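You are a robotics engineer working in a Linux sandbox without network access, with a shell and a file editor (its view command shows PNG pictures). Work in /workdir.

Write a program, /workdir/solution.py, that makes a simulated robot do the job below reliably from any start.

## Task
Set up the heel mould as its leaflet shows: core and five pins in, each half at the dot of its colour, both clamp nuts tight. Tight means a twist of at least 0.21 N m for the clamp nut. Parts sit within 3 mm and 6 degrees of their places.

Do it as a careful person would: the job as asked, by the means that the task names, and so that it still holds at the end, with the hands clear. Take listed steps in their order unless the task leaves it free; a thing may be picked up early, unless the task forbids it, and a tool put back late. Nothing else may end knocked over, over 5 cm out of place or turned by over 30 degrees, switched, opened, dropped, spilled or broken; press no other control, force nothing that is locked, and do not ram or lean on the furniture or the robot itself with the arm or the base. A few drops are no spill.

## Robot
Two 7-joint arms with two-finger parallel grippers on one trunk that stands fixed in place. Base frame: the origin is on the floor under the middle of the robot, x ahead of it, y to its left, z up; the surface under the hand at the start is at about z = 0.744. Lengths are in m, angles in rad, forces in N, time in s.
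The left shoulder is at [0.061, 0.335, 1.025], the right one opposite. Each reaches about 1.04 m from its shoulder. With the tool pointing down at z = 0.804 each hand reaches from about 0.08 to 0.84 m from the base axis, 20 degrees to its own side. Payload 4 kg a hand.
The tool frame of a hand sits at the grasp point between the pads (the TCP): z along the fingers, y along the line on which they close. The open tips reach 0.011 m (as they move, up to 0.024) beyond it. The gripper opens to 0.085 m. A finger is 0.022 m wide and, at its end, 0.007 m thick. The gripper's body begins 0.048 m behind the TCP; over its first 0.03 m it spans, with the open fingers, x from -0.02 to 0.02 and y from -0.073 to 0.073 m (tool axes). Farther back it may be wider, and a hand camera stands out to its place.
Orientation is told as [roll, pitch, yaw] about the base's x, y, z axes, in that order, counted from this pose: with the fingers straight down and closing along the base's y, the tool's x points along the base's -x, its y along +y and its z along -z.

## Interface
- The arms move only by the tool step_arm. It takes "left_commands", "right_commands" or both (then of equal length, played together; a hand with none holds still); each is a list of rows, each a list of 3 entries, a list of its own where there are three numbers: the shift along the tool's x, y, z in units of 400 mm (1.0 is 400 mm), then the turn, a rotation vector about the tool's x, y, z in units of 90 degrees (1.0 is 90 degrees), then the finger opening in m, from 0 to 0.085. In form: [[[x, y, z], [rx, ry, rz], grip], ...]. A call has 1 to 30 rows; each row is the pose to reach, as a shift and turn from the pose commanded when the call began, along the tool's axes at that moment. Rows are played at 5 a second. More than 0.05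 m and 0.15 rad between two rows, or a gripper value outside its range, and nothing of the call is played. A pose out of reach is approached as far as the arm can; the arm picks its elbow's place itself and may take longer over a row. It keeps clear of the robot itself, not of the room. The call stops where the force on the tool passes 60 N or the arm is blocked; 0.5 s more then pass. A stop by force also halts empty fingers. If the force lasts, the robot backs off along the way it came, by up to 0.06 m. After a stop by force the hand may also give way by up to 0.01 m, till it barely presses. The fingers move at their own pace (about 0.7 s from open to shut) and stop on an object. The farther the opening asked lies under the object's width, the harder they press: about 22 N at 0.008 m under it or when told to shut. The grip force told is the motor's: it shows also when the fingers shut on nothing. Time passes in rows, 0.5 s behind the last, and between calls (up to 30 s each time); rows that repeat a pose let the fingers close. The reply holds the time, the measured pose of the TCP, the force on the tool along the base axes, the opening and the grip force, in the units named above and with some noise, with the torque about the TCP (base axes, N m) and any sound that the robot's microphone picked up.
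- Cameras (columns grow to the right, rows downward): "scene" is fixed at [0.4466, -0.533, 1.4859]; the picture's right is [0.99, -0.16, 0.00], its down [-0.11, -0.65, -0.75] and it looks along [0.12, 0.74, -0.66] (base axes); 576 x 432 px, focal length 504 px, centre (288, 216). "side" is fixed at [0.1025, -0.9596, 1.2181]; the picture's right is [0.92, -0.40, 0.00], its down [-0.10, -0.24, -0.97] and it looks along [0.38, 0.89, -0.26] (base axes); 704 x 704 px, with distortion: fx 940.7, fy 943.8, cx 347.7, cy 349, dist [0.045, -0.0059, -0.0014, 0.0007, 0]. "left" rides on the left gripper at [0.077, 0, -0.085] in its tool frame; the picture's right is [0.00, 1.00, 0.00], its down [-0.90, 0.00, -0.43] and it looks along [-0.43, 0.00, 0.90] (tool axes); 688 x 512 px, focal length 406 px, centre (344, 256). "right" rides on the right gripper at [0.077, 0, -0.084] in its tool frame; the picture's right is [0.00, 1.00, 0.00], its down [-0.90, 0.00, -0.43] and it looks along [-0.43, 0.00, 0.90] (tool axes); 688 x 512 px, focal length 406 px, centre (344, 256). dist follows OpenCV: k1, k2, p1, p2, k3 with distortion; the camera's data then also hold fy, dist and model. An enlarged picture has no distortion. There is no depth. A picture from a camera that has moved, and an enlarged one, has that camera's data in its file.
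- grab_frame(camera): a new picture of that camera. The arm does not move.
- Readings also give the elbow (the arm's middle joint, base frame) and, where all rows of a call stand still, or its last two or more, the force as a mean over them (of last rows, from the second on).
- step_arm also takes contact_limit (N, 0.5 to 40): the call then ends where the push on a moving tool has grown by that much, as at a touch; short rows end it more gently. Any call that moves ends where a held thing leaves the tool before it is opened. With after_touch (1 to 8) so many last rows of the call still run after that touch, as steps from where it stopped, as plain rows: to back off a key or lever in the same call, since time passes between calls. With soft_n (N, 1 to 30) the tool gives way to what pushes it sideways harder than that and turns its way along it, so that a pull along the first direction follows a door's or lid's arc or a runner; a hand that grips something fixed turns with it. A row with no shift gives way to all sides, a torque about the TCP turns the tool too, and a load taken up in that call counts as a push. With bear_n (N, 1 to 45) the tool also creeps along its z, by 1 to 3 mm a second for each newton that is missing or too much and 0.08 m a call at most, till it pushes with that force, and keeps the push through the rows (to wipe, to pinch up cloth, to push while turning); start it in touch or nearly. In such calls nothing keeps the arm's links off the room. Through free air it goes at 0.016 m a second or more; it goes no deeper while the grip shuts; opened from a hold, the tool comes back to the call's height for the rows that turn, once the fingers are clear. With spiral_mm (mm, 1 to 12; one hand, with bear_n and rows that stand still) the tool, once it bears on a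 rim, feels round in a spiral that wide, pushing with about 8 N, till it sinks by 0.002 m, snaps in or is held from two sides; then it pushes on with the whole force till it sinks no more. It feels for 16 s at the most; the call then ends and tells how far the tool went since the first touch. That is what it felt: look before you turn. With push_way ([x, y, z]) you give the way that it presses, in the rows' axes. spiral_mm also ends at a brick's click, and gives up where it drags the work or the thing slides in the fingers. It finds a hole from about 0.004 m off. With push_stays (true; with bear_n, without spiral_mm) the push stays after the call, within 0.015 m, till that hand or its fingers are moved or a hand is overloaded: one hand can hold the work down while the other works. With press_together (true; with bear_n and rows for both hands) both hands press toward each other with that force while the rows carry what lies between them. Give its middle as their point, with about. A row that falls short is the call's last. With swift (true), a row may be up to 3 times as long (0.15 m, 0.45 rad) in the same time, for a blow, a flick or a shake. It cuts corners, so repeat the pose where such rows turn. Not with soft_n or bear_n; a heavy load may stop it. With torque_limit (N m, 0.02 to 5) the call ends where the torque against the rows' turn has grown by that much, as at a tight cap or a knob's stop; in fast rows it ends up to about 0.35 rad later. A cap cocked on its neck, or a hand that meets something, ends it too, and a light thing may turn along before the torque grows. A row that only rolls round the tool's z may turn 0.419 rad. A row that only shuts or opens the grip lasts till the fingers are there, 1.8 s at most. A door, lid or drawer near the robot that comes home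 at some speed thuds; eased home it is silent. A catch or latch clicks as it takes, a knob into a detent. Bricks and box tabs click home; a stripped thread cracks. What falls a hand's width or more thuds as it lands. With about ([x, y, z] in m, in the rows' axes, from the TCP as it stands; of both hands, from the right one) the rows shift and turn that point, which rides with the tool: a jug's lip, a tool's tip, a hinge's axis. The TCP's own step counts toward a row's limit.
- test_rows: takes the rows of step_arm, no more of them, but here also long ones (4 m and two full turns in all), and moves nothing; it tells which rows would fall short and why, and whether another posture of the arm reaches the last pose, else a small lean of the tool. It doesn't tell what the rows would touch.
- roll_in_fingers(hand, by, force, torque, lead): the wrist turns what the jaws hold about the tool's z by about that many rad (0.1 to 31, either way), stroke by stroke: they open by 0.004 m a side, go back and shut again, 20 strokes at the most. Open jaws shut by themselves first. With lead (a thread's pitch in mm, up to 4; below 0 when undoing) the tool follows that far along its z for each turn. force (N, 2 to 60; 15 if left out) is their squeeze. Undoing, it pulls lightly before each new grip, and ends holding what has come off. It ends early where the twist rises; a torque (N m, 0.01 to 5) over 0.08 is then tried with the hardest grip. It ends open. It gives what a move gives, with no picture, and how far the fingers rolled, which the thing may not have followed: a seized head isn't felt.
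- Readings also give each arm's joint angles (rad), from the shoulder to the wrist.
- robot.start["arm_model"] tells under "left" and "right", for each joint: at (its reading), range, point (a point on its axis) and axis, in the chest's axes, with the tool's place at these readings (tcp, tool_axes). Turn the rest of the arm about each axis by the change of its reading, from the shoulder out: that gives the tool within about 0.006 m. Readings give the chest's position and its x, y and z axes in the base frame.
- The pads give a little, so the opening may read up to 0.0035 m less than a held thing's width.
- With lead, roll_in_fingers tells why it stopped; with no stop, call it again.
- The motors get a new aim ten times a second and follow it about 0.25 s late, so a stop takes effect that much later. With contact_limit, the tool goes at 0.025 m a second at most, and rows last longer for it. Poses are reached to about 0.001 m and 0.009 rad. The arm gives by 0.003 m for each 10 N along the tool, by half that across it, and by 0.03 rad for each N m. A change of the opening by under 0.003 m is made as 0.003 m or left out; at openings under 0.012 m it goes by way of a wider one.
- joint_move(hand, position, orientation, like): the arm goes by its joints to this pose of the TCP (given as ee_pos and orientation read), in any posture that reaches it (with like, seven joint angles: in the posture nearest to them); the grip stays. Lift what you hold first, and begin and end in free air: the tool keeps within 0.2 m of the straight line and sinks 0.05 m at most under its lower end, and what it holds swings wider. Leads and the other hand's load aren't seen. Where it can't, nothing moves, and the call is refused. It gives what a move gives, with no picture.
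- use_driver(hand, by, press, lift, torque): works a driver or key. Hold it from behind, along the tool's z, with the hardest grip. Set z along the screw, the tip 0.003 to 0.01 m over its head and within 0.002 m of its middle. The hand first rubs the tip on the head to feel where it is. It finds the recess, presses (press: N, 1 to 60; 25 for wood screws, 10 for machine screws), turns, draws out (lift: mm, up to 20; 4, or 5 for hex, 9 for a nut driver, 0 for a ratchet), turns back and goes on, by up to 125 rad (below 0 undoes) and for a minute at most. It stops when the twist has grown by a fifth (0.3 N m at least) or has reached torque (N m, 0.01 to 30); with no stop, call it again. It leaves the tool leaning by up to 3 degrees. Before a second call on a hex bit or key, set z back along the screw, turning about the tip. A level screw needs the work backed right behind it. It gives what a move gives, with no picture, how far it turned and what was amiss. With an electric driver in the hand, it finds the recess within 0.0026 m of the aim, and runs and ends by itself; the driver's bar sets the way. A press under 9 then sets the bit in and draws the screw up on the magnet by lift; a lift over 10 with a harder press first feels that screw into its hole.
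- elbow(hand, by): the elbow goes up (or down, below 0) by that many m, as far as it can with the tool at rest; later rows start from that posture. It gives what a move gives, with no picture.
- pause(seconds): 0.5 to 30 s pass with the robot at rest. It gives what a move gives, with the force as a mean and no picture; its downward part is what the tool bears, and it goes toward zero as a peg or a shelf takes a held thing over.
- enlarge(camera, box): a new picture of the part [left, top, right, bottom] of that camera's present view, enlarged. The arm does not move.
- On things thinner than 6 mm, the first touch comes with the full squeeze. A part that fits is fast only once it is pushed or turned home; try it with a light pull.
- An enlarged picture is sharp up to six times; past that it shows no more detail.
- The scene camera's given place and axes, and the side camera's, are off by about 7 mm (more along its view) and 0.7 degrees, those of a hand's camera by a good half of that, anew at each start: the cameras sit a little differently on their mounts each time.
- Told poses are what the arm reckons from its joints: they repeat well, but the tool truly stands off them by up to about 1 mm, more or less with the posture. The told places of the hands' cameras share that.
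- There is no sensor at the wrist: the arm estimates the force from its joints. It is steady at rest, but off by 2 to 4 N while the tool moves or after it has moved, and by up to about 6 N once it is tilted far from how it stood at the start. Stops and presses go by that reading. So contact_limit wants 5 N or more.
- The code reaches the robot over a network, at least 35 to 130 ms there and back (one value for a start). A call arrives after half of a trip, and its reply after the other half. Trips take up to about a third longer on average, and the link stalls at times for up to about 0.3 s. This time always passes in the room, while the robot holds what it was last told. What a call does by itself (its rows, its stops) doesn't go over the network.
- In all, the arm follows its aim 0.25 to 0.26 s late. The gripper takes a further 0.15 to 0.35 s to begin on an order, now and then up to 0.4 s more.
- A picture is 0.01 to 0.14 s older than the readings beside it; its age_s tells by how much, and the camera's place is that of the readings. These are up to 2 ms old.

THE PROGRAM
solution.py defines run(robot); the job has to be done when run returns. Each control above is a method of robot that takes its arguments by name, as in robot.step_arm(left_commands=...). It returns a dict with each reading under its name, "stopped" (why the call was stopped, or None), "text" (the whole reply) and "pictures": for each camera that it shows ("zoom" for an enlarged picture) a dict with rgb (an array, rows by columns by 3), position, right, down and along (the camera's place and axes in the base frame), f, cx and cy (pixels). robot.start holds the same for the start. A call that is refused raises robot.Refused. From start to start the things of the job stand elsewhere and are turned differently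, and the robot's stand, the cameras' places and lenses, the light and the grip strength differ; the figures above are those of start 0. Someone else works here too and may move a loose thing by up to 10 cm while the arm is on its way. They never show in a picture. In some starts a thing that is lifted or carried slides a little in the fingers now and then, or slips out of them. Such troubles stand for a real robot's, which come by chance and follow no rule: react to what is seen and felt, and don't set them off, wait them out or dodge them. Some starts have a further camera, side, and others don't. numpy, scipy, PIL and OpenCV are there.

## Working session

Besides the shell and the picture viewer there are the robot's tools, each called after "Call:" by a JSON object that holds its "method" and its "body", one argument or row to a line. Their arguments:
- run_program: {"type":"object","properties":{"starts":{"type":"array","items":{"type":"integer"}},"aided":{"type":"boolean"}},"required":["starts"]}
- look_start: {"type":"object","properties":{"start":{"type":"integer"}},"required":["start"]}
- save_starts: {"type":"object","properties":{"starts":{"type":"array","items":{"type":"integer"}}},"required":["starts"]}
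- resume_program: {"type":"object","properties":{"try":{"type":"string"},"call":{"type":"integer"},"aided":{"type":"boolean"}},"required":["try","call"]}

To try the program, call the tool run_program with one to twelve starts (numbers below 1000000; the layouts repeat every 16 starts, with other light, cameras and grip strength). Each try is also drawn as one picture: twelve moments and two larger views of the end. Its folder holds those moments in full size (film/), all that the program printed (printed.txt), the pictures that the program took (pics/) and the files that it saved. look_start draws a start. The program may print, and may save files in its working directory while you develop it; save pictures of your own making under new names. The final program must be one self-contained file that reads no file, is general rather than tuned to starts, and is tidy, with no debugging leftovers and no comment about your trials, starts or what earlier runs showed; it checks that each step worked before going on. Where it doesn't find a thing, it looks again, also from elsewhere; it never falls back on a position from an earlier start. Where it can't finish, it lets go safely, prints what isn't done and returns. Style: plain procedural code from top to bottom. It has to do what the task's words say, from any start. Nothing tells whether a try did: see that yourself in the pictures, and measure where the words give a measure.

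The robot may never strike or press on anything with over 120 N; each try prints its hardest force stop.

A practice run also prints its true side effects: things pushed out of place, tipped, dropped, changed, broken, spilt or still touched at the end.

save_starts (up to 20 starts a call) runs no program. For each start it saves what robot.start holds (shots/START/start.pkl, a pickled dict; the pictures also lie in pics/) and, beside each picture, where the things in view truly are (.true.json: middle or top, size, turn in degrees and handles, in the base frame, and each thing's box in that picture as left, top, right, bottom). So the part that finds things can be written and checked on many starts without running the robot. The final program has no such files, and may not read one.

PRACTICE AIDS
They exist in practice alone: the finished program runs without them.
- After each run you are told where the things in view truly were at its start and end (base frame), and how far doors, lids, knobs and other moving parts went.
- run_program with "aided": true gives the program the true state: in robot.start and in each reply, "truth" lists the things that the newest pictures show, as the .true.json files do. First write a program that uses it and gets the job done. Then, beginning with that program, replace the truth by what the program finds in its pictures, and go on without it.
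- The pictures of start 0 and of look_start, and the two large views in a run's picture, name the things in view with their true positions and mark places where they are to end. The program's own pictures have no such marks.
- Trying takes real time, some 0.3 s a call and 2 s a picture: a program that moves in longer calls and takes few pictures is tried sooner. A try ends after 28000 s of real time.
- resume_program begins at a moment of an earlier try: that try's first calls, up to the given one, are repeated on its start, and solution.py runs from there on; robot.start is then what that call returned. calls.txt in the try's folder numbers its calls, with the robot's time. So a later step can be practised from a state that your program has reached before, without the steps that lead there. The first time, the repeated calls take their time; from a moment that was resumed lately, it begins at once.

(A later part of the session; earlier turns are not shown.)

```bash
cd /workdir && cat src/a_shapes.py
```

```text
"""Set up the heel mould: core, five pins, chase frame, two halves, top plate, bush, two nuts.

Things are found by fitting their edges to pictures from the hand cameras. Poses are 4 x 4
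matrices in the robot's base frame, in metres; drawings of the parts are in millimetres.
"""
from types import SimpleNamespace as Record

import cv2
import numpy as np
from scipy.optimize import least_squares
from scipy.spatial import ConvexHull, cKDTree
from scipy.spatial.transform import Rotation

MM = 0.001
DEG = np.pi / 180
HANDS = ("left", "right")
UP = np.array([0.0, 0.0, 1.0])


# ---------------------------------------------------------------- poses

def pose_of(shift=(0, 0, 0), turn=(0, 0, 0)):
    pose = np.eye(4)
    pose[:3, :3] = cv2.Rodrigues(np.array(turn, float))[0]
    pose[:3, 3] = shift
    return pose


def yawed(angle):
    return pose_of(turn=(0, 0, angle))


def shifted(pose, shift):
    return pose_of(shift) @ pose


def raised(pose, height):
    return shifted(pose, height * UP)


def inverse(pose):
    return np.linalg.inv(pose)


def apply(pose, points):
    return points @ pose[:3, :3].T + pose[:3, 3]


def turn_between(a, b):
    """Rotation vector, in the axes of pose a, that turns a into b."""
    return Rotation.from_matrix(a[:3, :3].T @ b[:3, :3]).as_rotvec()


def length(vectors):
    return np.linalg.norm(vectors, axis=-1)


def unit(vectors):
    return vectors / (length(vectors)[..., None] + 1e-12)


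DOWN = pose_of(turn=(0, np.pi, 0))


# ---------------------------------------------------------------- drawings of the parts
# The mould's frame: origin on top of the base plate, x towards the pocket's round end,
# y towards the blue dot. Every other part has its origin on its underside.

PLATE_HEIGHT = 22.2 * MM
PIN_HOLES = [(-20.3, 17.6), (-20.3, -17.6), (22.0, 0.0), (11.5, 16.3), (11.5, -16.3)]
STUDS = [(65.0, 0.0), (-65.0, 0.0)]
RACK_HOLES = [(32.0 * i, 0.0) for i in range(-2, 3)]


def circle(radius, x=0.0, y=0.0, corners=24):
    angles = np.arange(corners) * 2 * np.pi / corners
    return np.c_[x + radius * np.cos(angles), y + radius * np.sin(angles)]


def mirrored(half):
    return np.array(list(half) + [(x, -y) for x, y in half[::-1] if y], float)


def slab(x, y, cut_x=0.0, cut_y=0.0):
    corners = [(x, y - cut_y), (x - cut_x, y), (cut_x - x, y), (-x, y - cut_y)]
    return mirrored(list(dict.fromkeys(corners)))


def line(outline, z, pitch=4.0):
    """Points along a closed outline, each with its direction."""
    rows = []
    for a, b in zip(outline, np.roll(outline, -1, axis=0)):
        count = max(1, int(length(b - a) / pitch))
        rows += [[*(a + (b - a) * (i + 0.5) / count), z, *unit(b - a), 0] for i in range(count)]
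    return np.array(rows)


def rim(radius, z, x=0.0, y=0.0):
    return line(circle(radius * 1.008, x, y), z)[::1 if radius > 8 else 2]


def solid_of(corners):
    planes = np.unique(ConvexHull(corners).equations.round(6), axis=0)
    return Record(corners=corners, planes=planes)


def skin_of(outline, low, high):
    """Points on the faces of a convex prism, each with its outward normal."""
    pitch = min(3.0, np.ptp(outline, axis=0).min() / 3)
    border = line(outline, 0, 3.0)
    outward = np.c_[border[:, 4], -border[:, 3], border[:, 5]]
    outward *= np.sign(((border[:, :2] - outline.mean(0)) * outward[:, :2]).sum(1))[:, None]
    rows = [np.c_[border[:, :3] + z * UP, outward]
            for z in np.linspace(low, high, int((high - low) / 5) + 2)]
    xs, ys = (np.arange(a + pitch / 2, b, pitch) for a, b in zip(outline.min(0), outline.max(0)))
    contour = outline.astype(np.float32)
    inner = [(x, y) for x in xs for y in ys if cv2.pointPolygonTest(contour, (x, y), True) > 0.5]
    rows += [np.array([(x, y, z, 0, 0, way) for x, y in inner]) for z, way in ((low, -1), (high, 1))]
    return np.vstack(rows)


def tip_reach(opening):
    """How far the fingertips stand beyond the TCP; they swing on links 57 mm long."""
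    return np.sqrt(0.057 ** 2 - (opening / 2 - 0.006) ** 2) - 0.033


def holds_at(x, y, level, width, leans=(0, 6, 12, 20, 30), flips=(0, 180), side=DOWN):
    """Grips that close along the part's y, leaning about that line, with the fingertips down to a level."""
    holds = []
    for flip in flips:
        for lean in sorted({way * lean for lean in leans for way in (-1, 1)}):
            corner = -np.copysign(MM, lean)
            offset = np.interp(abs(lean), (0, 10, 20, 30), (11, 8, 5, 4))
            tool = (pose_of(MM * np.array([x, y, level])) @ yawed(flip * DEG) @ side
                    @ pose_of((corner * offset, 0, 0), (0, lean * DEG, 0))
                    @ pose_of((-corner * 11, 0, -tip_reach(width * MM))))
            holds.append(Record(tool=tool, width=width * MM))
    return holds


def shape_of(colour, prisms, lines, anchor, posts=(), dots=(), turns=1, tilts=(0,), holds=()):
    """A part's model.

    prisms: convex (outline, low, high). lines: its edges. posts: upright cylinders or corners
    (x, y, radius, low, high). anchor: (point, colour, radius) of a patch that is easy to spot.
    dots: (point, colour). turns: its symmetry about z, 0 if round. tilts: angles about y at
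    which it can rest. holds: the ways to grip it.
    """
    prisms = [(np.array(outline, float), low, high) for outline, low, high in prisms]
    solids = [solid_of(MM * np.array([(x, y, z) for x, y in outline for z in (low, high)]))
              for outline, low, high in prisms]
    corners = np.vstack([solid.corners for solid in solids])
    middle = (corners.min(0) + corners.max(0)) / 2
    skin = np.vstack([skin_of(*prism) for prism in prisms])
    edges = np.vstack(lines)
    return Record(colour=colour, solids=solids, corners=corners, middle=middle,
                  radius=length(corners - middle).max(), skin=MM * skin[:, :3], normals=skin[:, 3:],
                  edges=np.c_[MM * edges[:, :3], edges[:, 3:]], posts=MM * np.array(posts),
                  anchor=(MM * np.array(anchor[0]), anchor[1], MM * anchor[2]),
                  dots=[(MM * np.array(point), shade) for point, shade in dots],
                  turns=turns, tilts=tilts, holds=holds)


def base_shape():
    outline = slab(105, 75, 8, 8)
    bolts = [(circle(6, x, y, 6), 0, 4) for x in (-92, 92) for y in (-61, 61)]
    studs = [(circle(radius, x, y, 12), low, high) for x, y in STUDS
             for radius, low, high in ((5.6, 0, 24), (4.1, 24, 54))]
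    return shape_of(
        "grey", [(outline, -22, 0)] + bolts + studs,
        [line(outline, 0, 8), rim(4, 0, 0, 64), rim(4, 0, 0, -64)]
        + [rim(3.4, 0, x, y) for x, y in PIN_HOLES] + [rim(2.9, 54, x, y) for x, y in STUDS],
        ((0, -64, 0), "red", 4), dots=[((0, -64, 0), "red"), ((0, 64, 0), "blue")])


def core_shape():
    outline = mirrored([(-20.9, 11.8), (-1.05, 12.7), (5.2, 11.75), (9.8, 9.05), (12.75, 4.85), (13.75, 0)])
    face = mirrored([(-19.25, 10.75), (-1.1, 11.45), (4.5, 10.6), (8.6, 8.15), (11.15, 4.4), (12.05, 0)])
    return shape_of(
        "brass", [(outline, 1.5, 25), (face, 0, 26.5)],
        [line(face, 26.5, 2), line(outline, 25, 2), line(outline, 1.5, 2)],
        ((-3.5, 0, 15), "brass", 15), posts=[(-20.9, y, 0, 2, 25) for y in (-11.8, 11.8)],
        holds=holds_at(-3, 0, 15, 25.4))


def pin_shape():
    return shape_of(
        "steel", [(circle(2, corners=12), 0, 30)], [rim(1.3, 30), rim(1.3, 0)],
        ((0, 0, 15), "steel", 4), posts=[(0, 0, 2, 1, 29)], turns=0,
        holds=holds_at(0, 0, 21, 4, flips=(0,)))


def frame_shape():
    outline = slab(82.1, 51.8, 30.1, 21.8)
    end = mirrored([(82.1, 30), (52, 51.8), (43.6, 51.8)])
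    bar = np.array([(-43.6, 40.6), (43.6, 40.6), (43.6, 51.8), (-43.6, 51.8)])
    return shape_of(
        "blue", [(piece * side, 0, 13) for piece in (end, bar) for side in (-1, 1)],
        [line(outline, 13, 5), line(outline, 0, 8), line(slab(43.6, 40.6), 0, 6)]
        + [rim(5.9, 13, x, y) for x, y in STUDS],
        ((0, 0, 10), "blue", 75), turns=2,
        holds=holds_at(0, 46.2, 2, 11.2, leans=(0, 6, 12, 20)))


def half_shape(colour, side):
    arc = [(4.5 + 25.4 * np.sin(a), 25.4 * np.cos(a)) for a in np.linspace(0, np.pi / 2, 7)]
    cavity = [(-30.2, 23.6)] + arc
    outline = [(-30.2, 0)] + cavity + [(42.8, 0), (42.8, 39.7), (-42.8, 39.7), (-42.8, 0)]
    pieces = [[a, b, (b[0], 39.7), (a[0], 39.7)] for a, b in zip(cavity[:4], cavity[1:5])]
    pieces += [[a, b, (42.8, b[1]), (42.8, a[1])] for a, b in zip(cavity[4:], cavity[5:])]
    pieces += [[cavity[4], (42.8, cavity[4][1]), (42.8, 39.7), (cavity[4][0], 39.7)],
               [(-42.8, 0), (-30.2, 0), (-30.2, 39.7), (-42.8, 39.7)]]
    outline = np.array(outline) * (1, side)
    dot = (0, 32.6 * side, 26)
    return shape_of(
        "grey", [(np.array(piece) * (1, side), 0, 26) for piece in pieces],
        [line(outline, 26, 3), line(outline, 0, 9), rim(4, 26, *dot[:2])],
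        (dot, colour, 4), dots=[(dot, colour)], holds=holds_at(-4.4, 32.3 * side, 15.5, 15))


def top_shape():
    outline = slab(82.1, 29.1, 10.1, 10.1)
    return shape_of(
        "grey", [(outline, 0, 14)],
        [line(outline, 14), line(outline, 0, 12), rim(7.4, 14)] + [rim(5.75, 14, x, y) for x, y in STUDS],
        ((0, 0, 14), "grey", 40), turns=2, holds=holds_at(0, 0, 2.5, 58.2, leans=(0, 6, 12, 20)))


def bush_shape():
    return shape_of(
        "brass", [(circle(4.8), 0, 1.2), (circle(6), 1.2, 13.5), (circle(13), 13.5, 24.4), (circle(11.8), 24.4, 25.6)],
        [rim(4.8, 0), rim(6, 13.5), rim(13, 13.5), rim(13, 24.4), rim(11.8, 25.6), rim(5.6, 25.6)],
        ((0, 0, 16), "brass", 13), posts=[(0, 0, 6, 1.2, 13.5), (0, 0, 13, 13.5, 24.4)],
        turns=0, tilts=(0, 61, 90, 180),
        holds=holds_at(0, 0, 15, 26, (0, 10, 20, 30, 45), (0,)) + holds_at(0, 0, 24, 26, (45,), (0,), np.eye(4)))


def nut_shape():
    angles = np.arange(56) * 2 * np.pi / 56
    outline = circle(1, corners=56) * (14.02 + 1.05 * np.cos(7 * angles))[:, None]
    return shape_of(
        "red", [(circle(9), 0, 4), (circle(14.6), 4, 18)], [line(outline, 18), rim(4.32, 18)],
        ((0, 0, 13), "red", 14), turns=7,
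        holds=holds_at(0, 0, 6, 28.9, flips=(0,)))


def rack_shape():
    return shape_of(
        "wood", [(slab(80, 15), 0, 16)],
        [line(slab(80, 15), 16), line(slab(80, 15), 0, 8)] + [rim(3.25, 16, x, y) for x, y in RACK_HOLES],
        ((0, 0, 12), "wood", 55), turns=2)


def stand_shape():
    return shape_of(
        "wood", [(slab(20, 20), 0, 20)], [line(slab(20, 20), 20), line(slab(20, 20), 0, 8), rim(7, 20)],
        ((0, 0, 12), "wood", 22), turns=4)


SHAPES = {"base plate": base_shape(), "pin rack": rack_shape(), "bush stand": stand_shape(),
          "core": core_shape(), "pin": pin_shape(), "chase frame": frame_shape(),
          "red half": half_shape("red", -1), "blue half": half_shape("blue", 1),
          "top plate": top_shape(), "sprue bush": bush_shape(), "clamp nut": nut_shape()}


def resting(shape, tilt, yaw):
    """Pose of a part that rests on the plane z = 0 with its middle over the origin."""
    pose = yawed(yaw) @ pose_of(turn=(0, tilt * DEG, 0))
    return shifted(pose, -np.r_[apply(pose, shape.middle)[:2], apply(pose, shape.corners)[:, 2].min()])


def gripper_boxes(opening):
    """(low, high) corners in the tool frame: six boxes of the fingers, then the hand."""
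    gap, tip = opening / 2 / MM, tip_reach(opening) / MM
    finger = [((-11, gap, tip - 38), (11, gap + 7, tip)),
              ((-8, gap + 7, tip - 38), (8, gap + 14, tip - 6)),
              ((-17, max(gap - 12, min(gap, 6)), -50), (17, min(gap + 42, 76), tip - 38))]
    other = [((x0, -y1, z0), (x1, -y0, z1)) for (x0, y0, z0), (x1, y1, z1) in finger]
    hand = [((-20, -74, -100), (20, 74, -48)), ((-40, -40, -300), (40, 40, -98)),
            ((35, -15, -125), (92, 15, -83)), ((35, -15, -125), (100, 15, -98)),
            ((-56, -15, -123), (-30, 15, -83)), ((30, -49, -175), (83, 49, -138))]
    return MM * np.array(finger + other + hand)


def box_corners(boxes):
    picks = np.array([(i, j, k) for i in (0, 1) for j in (0, 1) for k in (0, 1)])
    return boxes[:, picks, (0, 1, 2)]
```

```bash
cd /workdir && cat src/b_vision.py
```

```text
# ---------------------------------------------------------------- pictures

DIRECTIONS = 12
BENCH_CHROMA = np.float32([-0.155, -0.12])


def told_pose(picture):
    axes = np.stack([picture["right"], picture["down"], picture["along"]], axis=1)
    return pose_of(picture["position"], Rotation.from_matrix(axes).as_rotvec())


def chroma_of(image):
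    """Red and blue, each as the logarithm of its ratio to green."""
    levels = np.log(image + 6.0)
    return levels[..., ::2] - levels[..., 1:2]


def view_of(picture, arm, opening):
    """A hand camera's picture, with its corrected pose and the fingers that stand in it."""
    told = told_pose(picture)
    boxes = gripper_boxes(opening)[:6] + MM * np.array([[-0.8], [0.8]])
    corners = box_corners(boxes)
    fingers = Record(solids=[solid_of(box) for box in corners], middle=np.zeros(3), radius=0.1)
    return Record(image=cv2.GaussianBlur(picture["rgb"].astype(np.float32), (0, 0), 0.8),
                  told=told, pose=told @ arm.correction, tool=told @ inverse(arm.mount),
                  f=picture["f"], centre=np.array([picture["cx"], picture["cy"]]) - 0.5,
                  size=np.array(picture["rgb"].shape[1::-1]), fingers=fingers,
                  bench_chroma=arm.bench_chroma, masks={}, responses={})


def project(view, points):
    local = (points - view.pose[:3, 3]) @ view.pose[:3, :3]
    return local[..., :2] / np.maximum(local[..., 2:], 0.01) * view.f + view.centre


def unproject(view, pixel, height):
    ray = view.pose[:3, :3] @ np.r_[(pixel - view.centre) / view.f, 1]
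    return view.pose[:3, 3] + ray * (height - view.pose[2, 3]) / min(ray[2], -0.05)


def pixel_size(view, point):
    return max((point - view.pose[:3, 3]) @ view.pose[:3, 2], 0.03) / view.f


def in_picture(view, pixels):
    return ((pixels > 3) & (pixels < view.size - 4)).all(axis=-1)


def sample(image, pixels):
    columns = np.clip(np.rint(pixels[..., 0]), 0, image.shape[1] - 1).astype(int)
    rows = np.clip(np.rint(pixels[..., 1]), 0, image.shape[0] - 1).astype(int)
    return image[rows, columns]


def mask_of(view, colour):
    """Pixels of a colour, judged against the bench's green to take out the colour cast, which glare lacks."""
    if not view.masks:
        glare = np.clip((view.image[..., 1:2] - 220) / 30, 0, 1)
        red, blue = np.moveaxis(chroma_of(view.image) - (1 - glare) * view.bench_chroma - glare * BENCH_CHROMA, 2, 0)
        purple, warm = red + blue, red - blue
        view.masks.update(
            bench=(purple < 0.15) & (warm > -0.14) & (warm < 0.18), steel=np.ones(red.shape, bool),
            grey=(purple > 0.15) & (warm > -0.12) & (warm < 0.22),
            red=(red > 0.38) & (purple > 0.42), blue=(warm < -0.12) & (blue > 0.17),
            brass=(warm > 0.2) & (purple < 0.12) | (glare[..., 0] > 0.6) & (red < 0.38),
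            wood=(red > 0.27) & (blue < -0.02) & (purple > 0.06) & (purple < 0.42))
    return view.masks[colour]


def silhouette(view, bodies):
    """Pixels covered by any of the (shape, pose) bodies."""
    mask = np.zeros(view.image.shape[:2], np.uint8)
    for shape, pose in bodies:
        for solid in shape.solids:
            pixels = np.clip(project(view, apply(pose, solid.corners)), -5000, 5000)
            cv2.fillConvexPoly(mask, cv2.convexHull(np.rint(pixels).astype(np.int32)), 1)
    return mask > 0


def disc(radius):
    return cv2.getStructuringElement(cv2.MORPH_ELLIPSE, (2 * int(radius) + 1,) * 2)


def grown(mask, radius):
    return cv2.dilate(mask.astype(np.uint8), disc(radius)) > 0


def hidden(eye, points, bodies):
    """Which points have one of the (shape, pose) bodies between them and the eye."""
    result = np.zeros(len(points), bool)
    sight = unit(points - eye)
    for shape, pose in bodies:
        towards = apply(pose, shape.middle) - eye
        near = np.flatnonzero(towards @ towards - (sight @ towards) ** 2 < shape.radius ** 2)
        if not len(near):
            continue
        starts = (points[near] - pose[:3, 3]) @ pose[:3, :3]
        rays = (eye - points[near]) @ pose[:3, :3]
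        for solid in shape.solids:
            outside = starts @ solid.planes[:, :3].T + solid.planes[:, 3] + 0.2 * MM
            rates = rays @ solid.planes[:, :3].T + 1e-12
            crossing = -outside / rates
            enters = np.where(rates < 0, crossing, 0).max(axis=1)
            leaves = np.where(rates > 0, crossing, 1).min(axis=1)
            result[near] |= enters < leaves
    return result


def in_sight(view, points, bodies):
    return (in_picture(view, project(view, points))
            & ~hidden(view.pose[:3, 3], points, [(view.fingers, view.tool), *bodies]))


def visible_edges(view, shape, pose, others):
    """The edge points in sight, their pixels and picture normals, and the share that is in sight."""
    eye = (view.pose[:3, 3] - pose[:3, 3]) @ pose[:3, :3]
    rows = [shape.edges]
    for x, y, radius, low, high in shape.posts:
        span = max(np.hypot(eye[0] - x, eye[1] - y), radius, 1e-6)
        bearing, aside = np.arctan2(eye[1] - y, eye[0] - x), np.arccos(radius / span)
        rows += [[(x + radius * np.cos(angle), y + radius * np.sin(angle), z, 0, 0, 1)
                  for z in np.arange(low + 0.5 * MM, high, 1.5 * MM if radius else 4 * MM)]
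                 for angle in (bearing - aside, bearing + aside)]
    edges = np.vstack(rows)
    edges = edges[~hidden(eye, edges[:, :3], [(shape, np.eye(4))])]
    points = apply(pose, edges[:, :3])
    seen = in_sight(view, points, others)
    points, tangents = points[seen], edges[seen, 3:] @ pose[:3, :3].T
    pixels = project(view, points)
    along = unit(project(view, points + 0.1 * MM * tangents) - pixels)
    return points, pixels, along[:, ::-1] * (-1, 1), seen.sum() / max(len(seen), 1)


def edge_offsets(view, pixels, normals, span):
    """Distance along each normal to the likeliest edge within span pixels, and its strength."""
    steps = np.arange(-np.ceil(2 * span) - 2, np.ceil(2 * span) + 3) / 2
    profile = 0
    for aside in (-1.5, 0, 1.5):
        start = pixels + aside * normals[:, ::-1] * (1, -1)
        spots = (start[:, None] + steps[:, None] * normals[:, None]).astype(np.float32)
        profile = profile + cv2.remap(view.image, spots, None, cv2.INTER_LINEAR,
                                      borderMode=cv2.BORDER_REPLICATE) / 3
    slope = length(profile[:, 2:] - profile[:, :-2])
    before, here, after, steps = slope[:, :-2], slope[:, 1:-1], slope[:, 2:], steps[2:-2]
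    merit = ((here >= before) & (here > after)) * np.sqrt(here) * np.exp(-(steps / span) ** 2)
    best = np.arange(len(pixels)), merit.argmax(axis=1)
    bend = np.minimum(before[best] - 2 * here[best] + after[best], -1e-6)
    fine = np.clip(0.25 * (before[best] - after[best]) / bend, -0.5, 0.5)
    return steps[best[1]] + fine, here[best] * (merit[best] > 0)


def fit(views, shape, pose, others, spread, span, axes=None):
    """Refine a pose on the pictures' edges, which are sought span metres around the model's.

    spread: how far the pose may shift along and turn about the axes (upright ones if not given).
    """
    axes = pose_of(apply(pose, shape.middle)) if axes is None else axes
    spread, start, change = np.array(spread), inverse(axes) @ pose, np.zeros(6)
    for share in (1, 1, 0.7, 0.5, 0.35, 0.25, 0.2):
        rows, errors = [], []
        for view in views:
            points, pixels, normals, _ = visible_edges(view, shape, pose, others)
            if len(points) < 6:
                continue
            size = pixel_size(view, points.mean(0))
            within = max(share * span / size, 0.4 * MM / size, 1.5)
            offsets, strengths = edge_offsets(view, pixels, normals, within)
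            depths = (points - view.pose[:3, 3]) @ view.pose[:3, 2]
            pull = np.c_[normals * view.f, -(normals * (pixels - view.centre)).sum(1)] / depths[:, None]
            pull = pull @ view.pose[:3, :3].T @ axes[:3, :3]
            row = np.c_[pull, np.cross(apply(inverse(axes), points), pull)] * spread
            rows.append(row[strengths > 4] / (0.4 * within))
            errors.append(offsets[strengths > 4] / (0.4 * within))
        if not rows:
            break
        rows, errors, step = np.vstack(rows), np.concatenate(errors), np.zeros(6)
        for _ in range(5):
            weighted = rows.T / (1 + (errors - rows @ step) ** 2) ** 2
            step = np.linalg.solve(weighted @ rows + np.eye(6), weighted @ errors - change)
        change += step
        pose = axes @ pose_of(*(change * spread).reshape(2, 3)) @ start
    return pose


def grain_of(shape):
    """The detail at which a part is first searched."""
    return max(shape.radius / 40, 0.5 * MM)


def edge_response(view, scale):
    """How much each pixel of the shrunken picture looks like an edge, for each direction."""
    if scale not in view.responses:
        small = cv2.resize(view.image, None, fx=scale, fy=scale, interpolation=cv2.INTER_AREA)
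        dx, dy = (cv2.Sobel(small, cv2.CV_32F, *order) / 8 for order in ((1, 0), (0, 1)))
        cos, sin = (dx * dx - dy * dy).sum(2), 2 * (dx * dy).sum(2)
        power = np.hypot(cos, sin) + 1e-6
        strength = np.sqrt(power) / (np.sqrt(power) + 8)
        view.responses[scale] = np.stack([
            cv2.GaussianBlur(strength * (0.5 + (cos * np.cos(a) + sin * np.sin(a)) / (2 * power)) ** 6, (0, 0), 0.7)
            for a in np.arange(DIRECTIONS, dtype=np.float32) * 2 * np.pi / DIRECTIONS])
    return view.responses[scale]


def slide(view, shape, pose, others, span):
    """Shift a pose level, by up to span, to where its edges match best. Gives (match, pose)."""
    _, pixels, normals, share = visible_edges(view, shape, pose, others)
    if len(pixels) < 8:
        return 0.0, pose
    middle = apply(pose, shape.middle)
    size = pixel_size(view, middle)
    scale = min(1.0, 2 ** (round(2 * np.log2(size / grain_of(shape))) / 2))
    response = edge_response(view, scale)
    limit = int(np.ceil(span / size * scale))
    steps = np.arange(-limit, limit + 1)
    columns, rows = np.rint((pixels + 0.5) * scale - 0.5).astype(int).T
    ways = np.rint(np.arctan2(normals[:, 1], normals[:, 0]) / np.pi * DIRECTIONS).astype(int) % DIRECTIONS
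    rows = np.clip(rows[:, None] + steps, 0, response.shape[1] - 1)
    columns = np.clip(columns[:, None] + steps, 0, response.shape[2] - 1)
    match = response[ways[:, None, None], rows[:, :, None], columns[:, None, :]].mean(axis=0)
    row, column = np.unravel_index(match.argmax(), match.shape)
    spot = unproject(view, project(view, middle) + steps[[column, row]] / scale, middle[2])
    return match.max() * share ** 0.3, shifted(pose, spot - middle)


def rating(view, shape, pose, others):
    """How well the picture bears out the part at this pose (0 to 1), and the share in sight."""
    points, pixels, normals, share = visible_edges(view, shape, pose, others)
    if len(points) < 8:
        return 0.0, 0.0
    size = pixel_size(view, points.mean(0))
    slack = 0.6 + 0.25 * MM / size
    offsets, strengths = edge_offsets(view, pixels, normals, 2.5 * slack)
    score = np.mean((abs(offsets) < slack) * np.clip(strengths / 4 - 0.5, 0, 1))
    tops = apply(pose, shape.skin[shape.normals @ pose[2, :3] > 0.4])
    tops = tops[::len(tops) // 150 + 1]
    tops = tops[in_sight(view, tops, [(shape, pose), *others])]
    if len(tops):
        score *= min(1.0, sample(mask_of(view, shape.colour), project(view, tops)).mean() / 0.7)
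    for point, colour in shape.dots:
        spot = apply(pose, point[None])
        if in_sight(view, spot, others)[0] and not sample(mask_of(view, colour), project(view, spot))[0]:
            score *= 0.3
    return score, share


def overflow(view, shape, pose, others):
    """Share of the part's surroundings that has its colour, as where it is matched on a larger thing."""
    margin = 1.5 + 1.5 * MM / pixel_size(view, apply(pose, shape.middle))
    inner = grown(silhouette(view, [(shape, pose)]), margin)
    around = grown(inner, margin) & ~inner & ~silhouette(view, others)
    return mask_of(view, shape.colour)[around].mean() if around.any() else 0.0


def level_spread(shape, height=0.1 * MM):
    return [5 * MM, 5 * MM, height, 1e-4, 1e-4, 2 * MM / shape.radius]


def patches(view, colour, radius, height, others):
    """Points at that height where the picture has a patch of this colour and size, plainest first."""
    mask = mask_of(view, colour) & ~grown(silhouette(view, [(view.fingers, view.tool), *others]), 2)
    pixels = radius / pixel_size(view, unproject(view, view.size / 2, height))
    scale = min(1.0, 5 / pixels)
    small = cv2.resize(mask.astype(np.float32), None, fx=scale, fy=scale, interpolation=cv2.INTER_AREA)
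    near, far = (cv2.GaussianBlur(small, (0, 0), width * pixels * scale, borderType=cv2.BORDER_CONSTANT)
                 for width in (0.6, 1.2))
    contrast = near - far
    rows, columns = np.nonzero((contrast == cv2.dilate(contrast, disc(3))) & (contrast > 0.04))
    order = np.argsort(-contrast[rows, columns])[:12]
    return [unproject(view, (np.array([columns[i], rows[i]]) + 0.5) / scale - 0.5, height) for i in order]


def match(view, shape, spot, floor, others, doubt=0.3 * MM):
    """The best (score, pose) of a part that rests at height floor with its anchor near the spot."""
    anchor, _, radius = shape.anchor
    others = [(other, pose) for other, pose in others
              if length(apply(pose, other.middle) - spot) < other.radius + shape.radius + 0.03]
    found = [(0.0, None)]
    for tilt in shape.tilts:
        turns = shape.turns or (0 if tilt % 180 == 0 else 1)
        step = np.clip(0.005 / shape.radius, 5 * DEG, 12 * DEG)
        guesses = []
        for yaw in np.arange(0, 2 * np.pi / turns, step) if turns else [0]:
            pose = raised(resting(shape, tilt, yaw), floor)
            pose = shifted(pose, (spot - apply(pose, anchor)) * (1, 1, 0))
            guesses.append(slide(view, shape, pose, others, 0.4 * radius + 3 * grain_of(shape)))
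        for likeness, pose in ranked(guesses)[:3]:
            if likeness > 0.15:
                pose = fit([view], shape, pose, others, level_spread(shape, doubt), 3 * grain_of(shape))
                score, share = rating(view, shape, pose, others)
                score *= min(1, share / 0.8) * (1 - overflow(view, shape, pose, others) ** 2)
                found.append((score, pose))
    return ranked(found)[0]


def ranked(entries):
    return sorted(entries, key=lambda entry: -entry[0])


def detect(view, shape, floor, others, doubt=0.3 * MM):
    """Places where the part may rest on a surface at height floor, as (score, pose), best first."""
    anchor, colour, radius = shape.anchor
    spots = patches(view, colour, radius, floor + apply(resting(shape, 0, 0), anchor)[2], others)
    return ranked(match(view, shape, spot, floor, others, doubt) for spot in spots)
```

```bash
cd /workdir && cat src/c_motion.py
```

```text
# ---------------------------------------------------------------- moving the arms

UPPER_ARM, FOREARM, WRIST_TO_TCP = 0.4208, 0.3143, 0.3095
LONGEST_SPAN = 0.727
FULL_OPENING = 0.085
CRUISE = 0.095
TOUCH = 10.0


class Trouble(Exception):
    """A step didn't work out; the text says how."""


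def tool_in(readings, hand):
    turn = Rotation.from_euler("xyz", readings[hand + "_orientation"]).as_rotvec()
    return pose_of(readings[hand + "_ee_pos"], turn) @ DOWN


def arm_of(start, hand):
    picture, tool = start["pictures"][hand], tool_in(start, hand)
    joints = np.array(start["arm_model"][hand]["point"]) @ start["chest axes"] + start["chest position"]
    chroma = chroma_of(picture["rgb"][:300].astype(np.float32)).reshape(-1, 2)
    return Record(hand=hand, side=np.sign(joints[0, 1]), shoulder=np.r_[joints[0, :2], joints[1, 2]],
                  tool=tool, aim=tool, elbow=np.array(start[hand + "_elbow"]),
                  opening=FULL_OPENING, width=start[hand + "_grip_width"], load=None, hold=None, gripped=0.0,
                  mount=inverse(tool) @ told_pose(picture), correction=np.eye(4), f=picture["f"],
                  size=np.array(picture["rgb"].shape[1::-1]),
                  bench_chroma=np.median(chroma, axis=0))


def between(a, b, share):
    pose = a @ pose_of(turn=share * turn_between(a, b))
    return shifted(pose, share * (b[:3, 3] - a[:3, 3]))


def close_to(a, b, distance, angle):
    return length(a[:3, 3] - b[:3, 3]) < distance and length(turn_between(a, b)) < angle


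def take_readings(arm, reply, target=None):
    """Note a reply. Rows count from the commanded pose, so that is tracked too, as the arm's aim."""
    arm.tool = tool_in(reply, arm.hand)
    arm.elbow = np.array(reply[arm.hand + "_elbow"])
    arm.width = reply[arm.hand + "_grip_width"]
    reached = target is not None and not reply["stopped"] and close_to(arm.tool, target, 2.5 * MM, 0.02)
    arm.aim = between(target, arm.tool, 0.3) if reached else arm.tool
    return reply


def follow(job, arm, poses, pace=0.045, **options):
    """Go through the poses in straight lines, pace metres a row. Gives why it stopped, or None."""
    while poses:
        steps = []
        for a, b in zip([arm.aim] + poses, poses):
            count = 1 + int(max(length(b[:3, 3] - a[:3, 3]) / pace, length(turn_between(a, b)) / 0.145))
            steps += [between(a, b, (i + 1) / count) for i in range(count)]
        steps, poses = steps[:30], steps[30:]
        rows = [[((inverse(arm.aim) @ step)[:3, 3] / 0.4).tolist(),
                 (turn_between(arm.aim, step) / (90 * DEG)).tolist(), float(arm.opening)] for step in steps]
        reply = take_readings(arm, job.robot.step_arm(**{arm.hand + "_commands": rows}, **options), steps[-1])
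        if reply["stopped"]:
            return reply["stopped"]
    return None


def set_fingers(job, arm, opening):
    if opening != arm.opening:
        arm.opening = opening
        follow(job, arm, [arm.aim] * 2)


def posture(arm, tool, elbow=None):
    """The arm's figures for a tool pose, with the elbow at its highest unless it is given."""
    wrist = tool[:3, 3] - WRIST_TO_TCP * tool[:3, 2]
    span, way = length(wrist - arm.shoulder), unit(wrist - arm.shoulder)
    if elbow is None:
        along = (UPPER_ARM ** 2 - FOREARM ** 2 + span ** 2) / (2 * span)
        elbow = arm.shoulder + along * way + np.sqrt(max(UPPER_ARM ** 2 - along ** 2, 0)) * unit(UP - way * way[2])
    x, y, z = unit(wrist - elbow) @ tool[:3, :3]
    return Record(span=span, way=way, elbow=elbow, bend=np.arccos(z), roll=np.arctan2(y, x))


def strain(arm, tool):
    """0 where the arm is at ease, 1 or so near a limit, infinite beyond one."""
    state = posture(arm, tool)
    slack = np.array([(LONGEST_SPAN - state.span) / 0.03, (state.span - 0.27) / 0.05,
                      (1.97 - state.bend) / 0.2, (state.bend - 0.3) / 0.2,
                      (162 * DEG - abs(state.roll)) / (25 * DEG)])
    return (np.maximum(1 - slack, 0) ** 2).sum() if slack.min() >= 0 else np.inf


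def within_reach(arm, tool):
    state = posture(arm, tool)
    return shifted(tool, -max(state.span - LONGEST_SPAN, 0) * 1.1 * state.way * (1, 1, 0))


def gaps(points, tool, boxes):
    """The least distance of the points from each box of the tool, below 0 if one is inside."""
    local = (points - tool[:3, 3]) @ tool[:3, :3]
    result = np.full(len(boxes), 0.02)
    local = local[((local > boxes[:, 0].min(0) - 0.02) & (local < boxes[:, 1].max(0) + 0.02)).all(axis=1)]
    for i, (low, high) in enumerate(boxes):
        level = local[(local[:, 2] > low[2] - 0.02) & (local[:, 2] < high[2] + 0.02)]
        if len(level):
            result[i] = min(0.02, np.maximum(low - level, level - high).max(axis=1).min())
    return result


def lowest(tool, boxes):
    return apply(tool, box_corners(boxes))[..., 2].min()


def swept_boxes(arm):
    """The boxes of the gripper and of what it carries."""
    boxes = gripper_boxes(arm.width)
    if arm.load is None:
        return boxes
    corners = apply(inverse(arm.hold), arm.load.shape.corners)
    return np.vstack([boxes, [[corners.min(0), corners.max(0)]]])


def bodies(job, *left_out):
    """(shape, pose) of every thing whose place is known."""
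    return [(thing.shape, thing.pose) for thing in job.things
            if thing.pose is not None and not any(thing is other for other in left_out)]


def obstacles(job, *left_out):
    return np.vstack([job.clutter] + [apply(pose, shape.skin[shape.normals @ pose[2, :3] > -0.5])
                                      for shape, pose in bodies(job, *left_out)])


def swing(arm, corners):
    """Poses through the corners, rolled so that the last joint doesn't run into its stop."""
    felt = posture(arm, arm.tool, arm.elbow).roll
    first = felt + (posture(arm, corners[0]).roll - felt + np.pi) % (2 * np.pi) - np.pi
    last = posture(arm, corners[-1]).roll
    axis = np.cross(corners[0][:3, 2], corners[-1][:3, 2])
    lean = unit(axis) * np.arctan2(length(axis), corners[0][:3, 2] @ corners[-1][:3, 2])
    places = np.array([corner[:3, 3] for corner in corners])
    count = 2 + int(max(length(np.diff(places, axis=0)).max() * (len(places) - 1) / 0.042,
                        (abs(last - first) + length(lean)) / 0.125))
    path = []
    for share in np.arange(1, count) / count:
        pose = pose_of(turn=share * lean) @ corners[0]
        pose[:3, 3] = [np.interp(share, np.linspace(0, 1, len(places)), values) for values in places.T]
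        pose = within_reach(arm, pose)
        path.append(pose @ yawed(posture(arm, pose).roll - first - share * (last - first)))
    return path


def route(job, arm, target):
    """A way up, across and down that keeps the hand and its load clear of everything known."""
    boxes, points = swept_boxes(arm), obstacles(job, arm.load)
    points = points[points[:, 2] > job.floor + CRUISE - 0.03]

    def aloft(pose):
        return within_reach(arm, raised(pose, max(job.floor + CRUISE - lowest(pose, boxes), 0)))

    start, end = aloft(arm.aim), aloft(target)
    options = []
    for back in (0.0, 0.05, 0.1, 0.16, 0.24):
        detour = [shifted(between(start, end, share), (-back, 0, 0)) for share in (1 / 3, 2 / 3)]
        path = [aloft(pose) for pose in swing(arm, [start, *detour, end])]
        options.append((min(gaps(points, pose, boxes).min() for pose in path) - 0.01 * back, path))
        if options[-1][0] > 0.012:
            break
    return [start, *max(options, key=lambda option: option[0])[1], end, target]


def travel(job, arm, target):
    """Move through free air to a pose; a dropped load or a blocked way is trouble."""
    for _ in range(3):
        if close_to(arm.tool, target, 3 * MM, 0.02):
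            return
        sag = posture(arm, arm.tool).elbow[2] - arm.elbow[2]
        if sag > 0.08:
            take_readings(arm, job.robot.elbow(hand=arm.hand, by=float(sag)))
        stopped = follow(job, arm, route(job, arm, target))
        check_load(arm)
        if stopped and ("force" in stopped or "blocked" in stopped):
            raise Trouble(f"the {arm.hand} hand met something on its way")
    if not close_to(arm.tool, target, 6 * MM, 0.04):
        raise Trouble(f"the {arm.hand} hand didn't get where it was sent")


def check_load(arm):
    if arm.load is not None and arm.width < 0.6 * arm.gripped:
        name, arm.load.pose, arm.load = arm.load.name, None, None
        raise Trouble(f"the {name} slipped out of the fingers")


def gazing(arm, point, distance, bearing, slant, row=0.0):
    """Tool pose whose camera sees a point from that bearing, slant radians off the vertical.

    row: the angle by which the point lies from the middle of the picture towards the fingers.
    """
    camera = pose_of(point) @ yawed(bearing) @ pose_of(turn=(0, slant, 0)) @ pose_of(distance * UP)
    camera = camera @ DOWN @ yawed(-90 * DEG) @ pose_of(turn=(row, 0, 0))
    return camera @ inverse(arm.mount)


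def outward(job, arm, points):
    """How far points lie from the mould along the bench, towards the arm's own side."""
    along = job.base.pose[:3, np.argmax(abs(job.base.pose[1, :2]))]
    return (points - job.base.pose[:3, 3]) @ along * np.sign(along[1]) * arm.side


def stand_by(job, arm, clear_of=None):
    """Wait on the arm's own side with the camera on the mould, or farther out, clear of a point."""
    post = gazing(arm, job.base.pose[:3, 3], 0.48, arm.side * 112 * DEG, 53 * DEG, 8 * DEG)
    if clear_of is not None and outward(job, arm, clear_of) > 0.07:
        post = shifted(post, (0, 0.07 * arm.side, 0))
    travel(job, arm, post)
    set_fingers(job, arm, FULL_OPENING)


def make_way(job, arm, point=None):
    """Send the other arm aside, so that this one can work at the point or at the mould."""
    for other in job.arms:
        if other is not arm:
            stand_by(job, other, point)
```

```bash
cd /workdir && cat src/d_sight.py src/e_plan.py
```

```text
# ---------------------------------------------------------------- finding things

BENCH_HEIGHT = 0.744
STATION_END = 0.55
SURE, LIKELY = 0.78, 0.55


def look(job, arm, point=None, radius=0.0):
    """A view from the arm's camera, enlarged to show that radius around a point if one is given."""
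    if point is not None:
        camera = Record(pose=arm.tool @ arm.mount @ arm.correction, f=arm.f, centre=arm.size / 2)
        share = max(2 * radius / pixel_size(camera, point) / arm.size[1], 1 / 6)
        if share < 0.9:
            size = np.rint(share * arm.size)
            corner = np.clip(np.rint(project(camera, point) - size / 2), 0, arm.size - size)
            reply = job.robot.enlarge(camera=arm.hand, box=[int(v) for v in (*corner, *(corner + size))])
            return view_of(reply["pictures"]["zoom"], arm, arm.width)
    return view_of(job.robot.grab_frame(camera=arm.hand)["pictures"][arm.hand], arm, arm.width)


def middle_of(thing):
    return apply(thing.pose, thing.shape.middle)


def overhead(arm, point, way):
    """A pose from which the camera looks straight down on a point; it rides on the outer side if way is 1."""
    return within_reach(arm, gazing(arm, point, 0.42, way * arm.side * 90 * DEG, 0))


def find_base(job):
    """Look for the base plate from where the hands are, then from over the bench."""
    moves = [(arm, arm.tool) for arm in job.arms]
    moves += [(arm, overhead(arm, (x, arm.tool[1, 3], job.floor), -1)) for x in (0.6, 0.45) for arm in job.arms]
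    for arm, pose in moves:
        travel(job, arm, pose)
        for score, found in detect(look(job, arm), job.base.shape, job.floor, [], 0.01)[:1]:
            if score > LIKELY:
                job.base.pose = found
                return
    raise Trouble("the base plate is nowhere to be seen")


def calibrate(job, arm):
    """Look at the base plate from all round, to learn how the camera truly sits on the hand."""
    shape, centre = job.base.shape, job.base.pose[:3, 3]
    home = np.arctan2(*(arm.shoulder - centre)[1::-1])
    marks = MM * np.array([(x, y, 0) for x in (-95, 95) for y in (-65, 65)] + [(x, y, 54) for x, y in STUDS])
    sightings = []
    for bearing, aside, back in ((-50, 0, 28), (-135, -18, 5), (135, 0, -8), (50, 18, 5)):
        lean = yawed(home) @ pose_of(turn=(aside * DEG, back * DEG, 0))
        travel(job, arm, within_reach(arm, pose_of(centre) @ lean
                                      @ gazing(arm, (0, 0, 0), 0.29, bearing * DEG, 15 * DEG, -10 * DEG)))
        view = look(job, arm)
        pose = slide(view, shape, job.base.pose, [], 0.025)[1]
        for span in (6 * MM, 2 * MM):
            pose = fit([view], shape, pose, [], [0.01] * 3 + [0.02] * 3, span)
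        if rating(view, shape, pose, [])[0] > LIKELY:
            sightings.append((view, project(view, apply(pose, marks))))
    if len(sightings) < 3:
        raise Trouble(f"the {arm.hand} camera can't make out the base plate")

    def unpacked(values):
        return pose_of(values[:3], values[3:6]), job.base.pose @ pose_of(values[6:9], values[9] * UP)

    def misfit(values):
        correction, base = unpacked(values)
        for view, _ in sightings:
            view.pose = view.told @ correction
        return np.concatenate([(project(view, apply(base, marks)) - pixels).ravel() for view, pixels in sightings]
                              + [30 * values[:6]])

    arm.correction, base = unpacked(least_squares(misfit, np.zeros(10), loss="soft_l1", x_scale=0.01).x)
    return base


def notice(job, arm, things):
    """Look for the things from where the arm is, enlarging whatever may be one of them."""
    view = look(job, arm)
    for thing in things:
        if thing.score > SURE:
            continue
        others = bodies(job, thing)
        for score, pose in detect(view, thing.shape, job.floor, others)[:3]:
            if thing.score < SURE and score > max(0.25, thing.score - 0.25):
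                spot = apply(pose, thing.shape.anchor[0])
                score, pose = match(look(job, arm, spot, 2 * thing.shape.radius), thing.shape, spot, job.floor, others)
                if score > max(thing.score, LIKELY):
                    thing.score, thing.pose = score, pose
    return view


def clutter_in(job, views):
    """Points over whatever else stands on the bench.

    Small things are taken as 5 cm high, large ones as rising steeply away from the robot, like the leaflet.
    """
    cell = 5 * MM
    grid = np.stack(np.meshgrid(np.arange(0.2, 1.1, cell), np.arange(-0.7, 0.7, cell), job.floor, indexing="ij"),
                    axis=-1)[:, :, 0]
    bare, known = np.zeros((2, *grid.shape[:2]), bool)
    for view in views:
        pixels = project(view, grid)
        seen = in_picture(view, pixels) & ~sample(grown(silhouette(view, [(view.fingers, view.tool)]), 8), pixels)
        bare |= seen & sample(cv2.medianBlur(mask_of(view, "bench").astype(np.uint8), 7) > 0, pixels)
        known |= seen & sample(grown(silhouette(view, bodies(job)), 2), pixels)
    covered = ~bare & ~known & (np.cumsum(bare, axis=0) > 4)
    covered = cv2.morphologyEx(covered.astype(np.uint8), cv2.MORPH_OPEN, disc(3))
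    _, labels, figures, _ = cv2.connectedComponentsWithStats(covered)
    large = (covered > 0) & (figures[labels, cv2.CC_STAT_AREA] * cell ** 2 > 0.02)
    ramp = np.minimum(1.9 * cell * np.cumsum(np.cumsum(large, axis=0) > 0, axis=0), 0.3)
    heights = np.maximum(ramp, 0.05 * ((covered > 0) & ~large))
    tops = (grid + heights[..., None] * UP)[:, ::2][(heights[:, ::2] > 0) & (heights[:, ::2] < 0.3)]
    ends = grid[::3][abs(abs(outward(job, job.arms[0], grid[::3])) - STATION_END) < cell / 2]
    walls = [ends + height * UP for height in np.arange(0, 0.5, 0.02)]
    return np.vstack([tops, *walls]), grid[~grown(~bare & ~known, 6)]


def survey(job, things):
    """Go over the whole bench with both cameras."""
    views = []
    for arm in job.arms[::-1]:
        make_way(job, arm)
        set_fingers(job, arm, FULL_OPENING)
        for out, way in ((0.06, -1), (0.25, -1), (0.3, 1)):
            travel(job, arm, overhead(arm, job.base.pose[:3, 3] + (-0.02, arm.side * out, -PLATE_HEIGHT), way))
            views.append(notice(job, arm, things))
    return views


def fill_rack(job):
    """The pins that are still in the rack stand in its holes."""
    for thing in job.things:
        if thing.slot is not None:
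            thing.pose = None if job.rack.pose is None else job.rack.pose @ pose_of(MM * np.r_[thing.slot, 5])


def views_of_mould(job, point, radius):
    """Both cameras' views of a place at the mould, each set right by the base plate that it shows."""
    views = [look(job, arm, point, 0.085) for arm in job.arms]
    hands = [(view.fingers, view.tool) for view in views]
    for i, arm in enumerate(job.arms):
        seen = fit([views[i]], job.base.shape, job.base.pose, bodies(job, job.base) + hands,
                   [0.7 * MM] * 3 + [0.001] * 3, 2 * MM)
        if radius < 0.03:
            views[i] = look(job, arm, point, radius + 0.015)
        views[i].pose = job.base.pose @ inverse(seen) @ views[i].pose
    return views, hands


def joint_rating(views, shape, pose, others):
    scores, shares = np.transpose([rating(view, shape, pose, others) for view in views])
    return scores @ shares / max(shares.sum(), 0.3)


# ---------------------------------------------------------------- choosing a grip

HOVER = 0.055


def opening_for(hold):
    return hold.width + 9 * MM


def twins(shape, pose):
    """The poses in which a part looks and fits the same; the nut's lobes count as round."""
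    count = shape.turns if 0 < shape.turns < 7 else 24
    return [pose @ yawed(2 * np.pi * i / count) for i in range(count)]


def effort(job, arm, tool, rise):
    """The cost of having the tool at a pose and of rising from it; infinite where the arm can't."""
    out = outward(job, arm, apply(tool, np.array([[0, 0, 0], [0, 0, -WRIST_TO_TCP]])))
    if abs(tool[2, 1]) > 0.15 or tool[2, 2] > -0.2 or out.min() < -0.15 or out.max() > STATION_END - 0.06:
        return np.inf
    watched_from = (np.cos(112 * DEG), -arm.side * np.sin(112 * DEG))
    return (strain(arm, tool) + strain(arm, raised(tool, rise)) + np.arccos(-tool[2, 2].clip(-1, 1)) / (20 * DEG)
            + 0.3 * (tool[:2, 0] @ watched_from) ** 2 + 0.15 * (1 - arm.side * tool[1, 0]))


def crowding(job, points, tool, opening):
    """The cost of having the open gripper this near to the points; infinite where it would touch."""
    boxes = gripper_boxes(opening)
    bottom = lowest(tool, boxes[:6])
    if bottom < job.floor + 0.4 * MM or lowest(tool, boxes[6:]) < job.floor + 8 * MM:
        return np.inf
    room = gaps(points[points[:, 2] > bottom - 0.4 * MM], tool, boxes)
    room = min(room[:6].min(), room[6:].min() / 3)
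    return 5 * max(1 - room / (5 * MM), 0) ** 2 if room > 0.8 * MM else np.inf


def stances(job, thing, pose, grips, rise, points):
    """For each (arm, hold) grip, the (cost, twin pose) of the best way to stand with the part at a pose."""
    points = points[length(points[:, :2] - pose[:2, 3]) < 0.15 + 2 * (points[:, 2] - job.floor)]
    poses, found = twins(thing.shape, pose), []
    for arm, hold in grips:
        best = (np.inf, None)
        for cost, twin in ranked((effort(job, arm, twin @ hold.tool, rise), twin) for twin in poses)[::-1]:
            if cost < best[0]:
                cost += crowding(job, points, twin @ hold.tool, opening_for(hold))
                best = (cost, twin) if cost < best[0] else best
        found.append(best)
    return found


def free_spots(job, thing, points):
    """A few roomy places on the bench, near the front of the mould."""
    room = cKDTree(points[:, :2]).query(job.room[:, :2])[0] - thing.shape.radius
    merit = np.minimum(room, 0.07) - 0.2 * length(job.room[:, :2] - job.base.pose[:2, 3] * (0.7, 0.5))
    spots = []
    for spot in job.room[np.argsort(-merit)][np.sort(-merit) < 0.2 - merit.max()]:
        if len(spots) < 4 and all(length(spot - other) > 0.08 for other in spots):
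            spots.append(spot)
    return spots


def plan(job, thing, step):
    """The next move for a part: straight to its place, or else to a spot where it can be gripped anew."""
    points = obstacles(job, thing)
    grips = [(arm, hold) for arm in job.arms for hold in thing.shape.holds]
    taking = stances(job, thing, thing.pose, grips, HOVER, points)
    placing = stances(job, thing, step.release, grips, step.entry[2, 3] - step.release[2, 3] + 0.012, points)
    if step.screwed:
        placing = [entry if hold.tool[2, 2] < -0.999 else (np.inf, None) for entry, (_, hold) in zip(placing, grips)]
    moves = [Record(cost=taking[i][0] + cost, grip=i, end=end, final=True) for i, (cost, end) in enumerate(placing)]
    if min(move.cost for move in moves) > 5:
        firsts, lasts = ([i for i, (cost, _) in enumerate(found) if cost < min(min(found, key=lambda e: e[0])[0] + 3, 99)]
                         for found in (taking, placing))
        for spot in free_spots(job, thing, points):
            for tilt in [tilt for tilt in thing.shape.tilts if tilt in (0, 90)]:
                for yaw in np.arange(0, 360, 30) if tilt or 0 < thing.shape.turns < 7 else [0]:
                    rest = shifted(resting(thing.shape, tilt, yaw * DEG), spot)
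                    onward = stances(job, thing, rest, [grips[i] for i in lasts], HOVER, points)
                    onward = min([cost + placing[i][0] for i, (cost, _) in zip(lasts, onward)], default=np.inf)
                    ends = stances(job, thing, rest, [grips[i] for i in firsts], HOVER, points) if onward < 99 else []
                    moves += [Record(cost=2 + taking[i][0] + cost + onward, grip=i, end=end, final=False)
                              for i, (cost, end) in zip(firsts, ends)]
    move = min(moves, key=lambda move: move.cost)
    if move.cost == np.inf:
        raise Trouble(f"there is no way to grip the {thing.name} where it is")
    (move.arm, move.hold), move.start = grips[move.grip], taking[move.grip][1]
    return move
```

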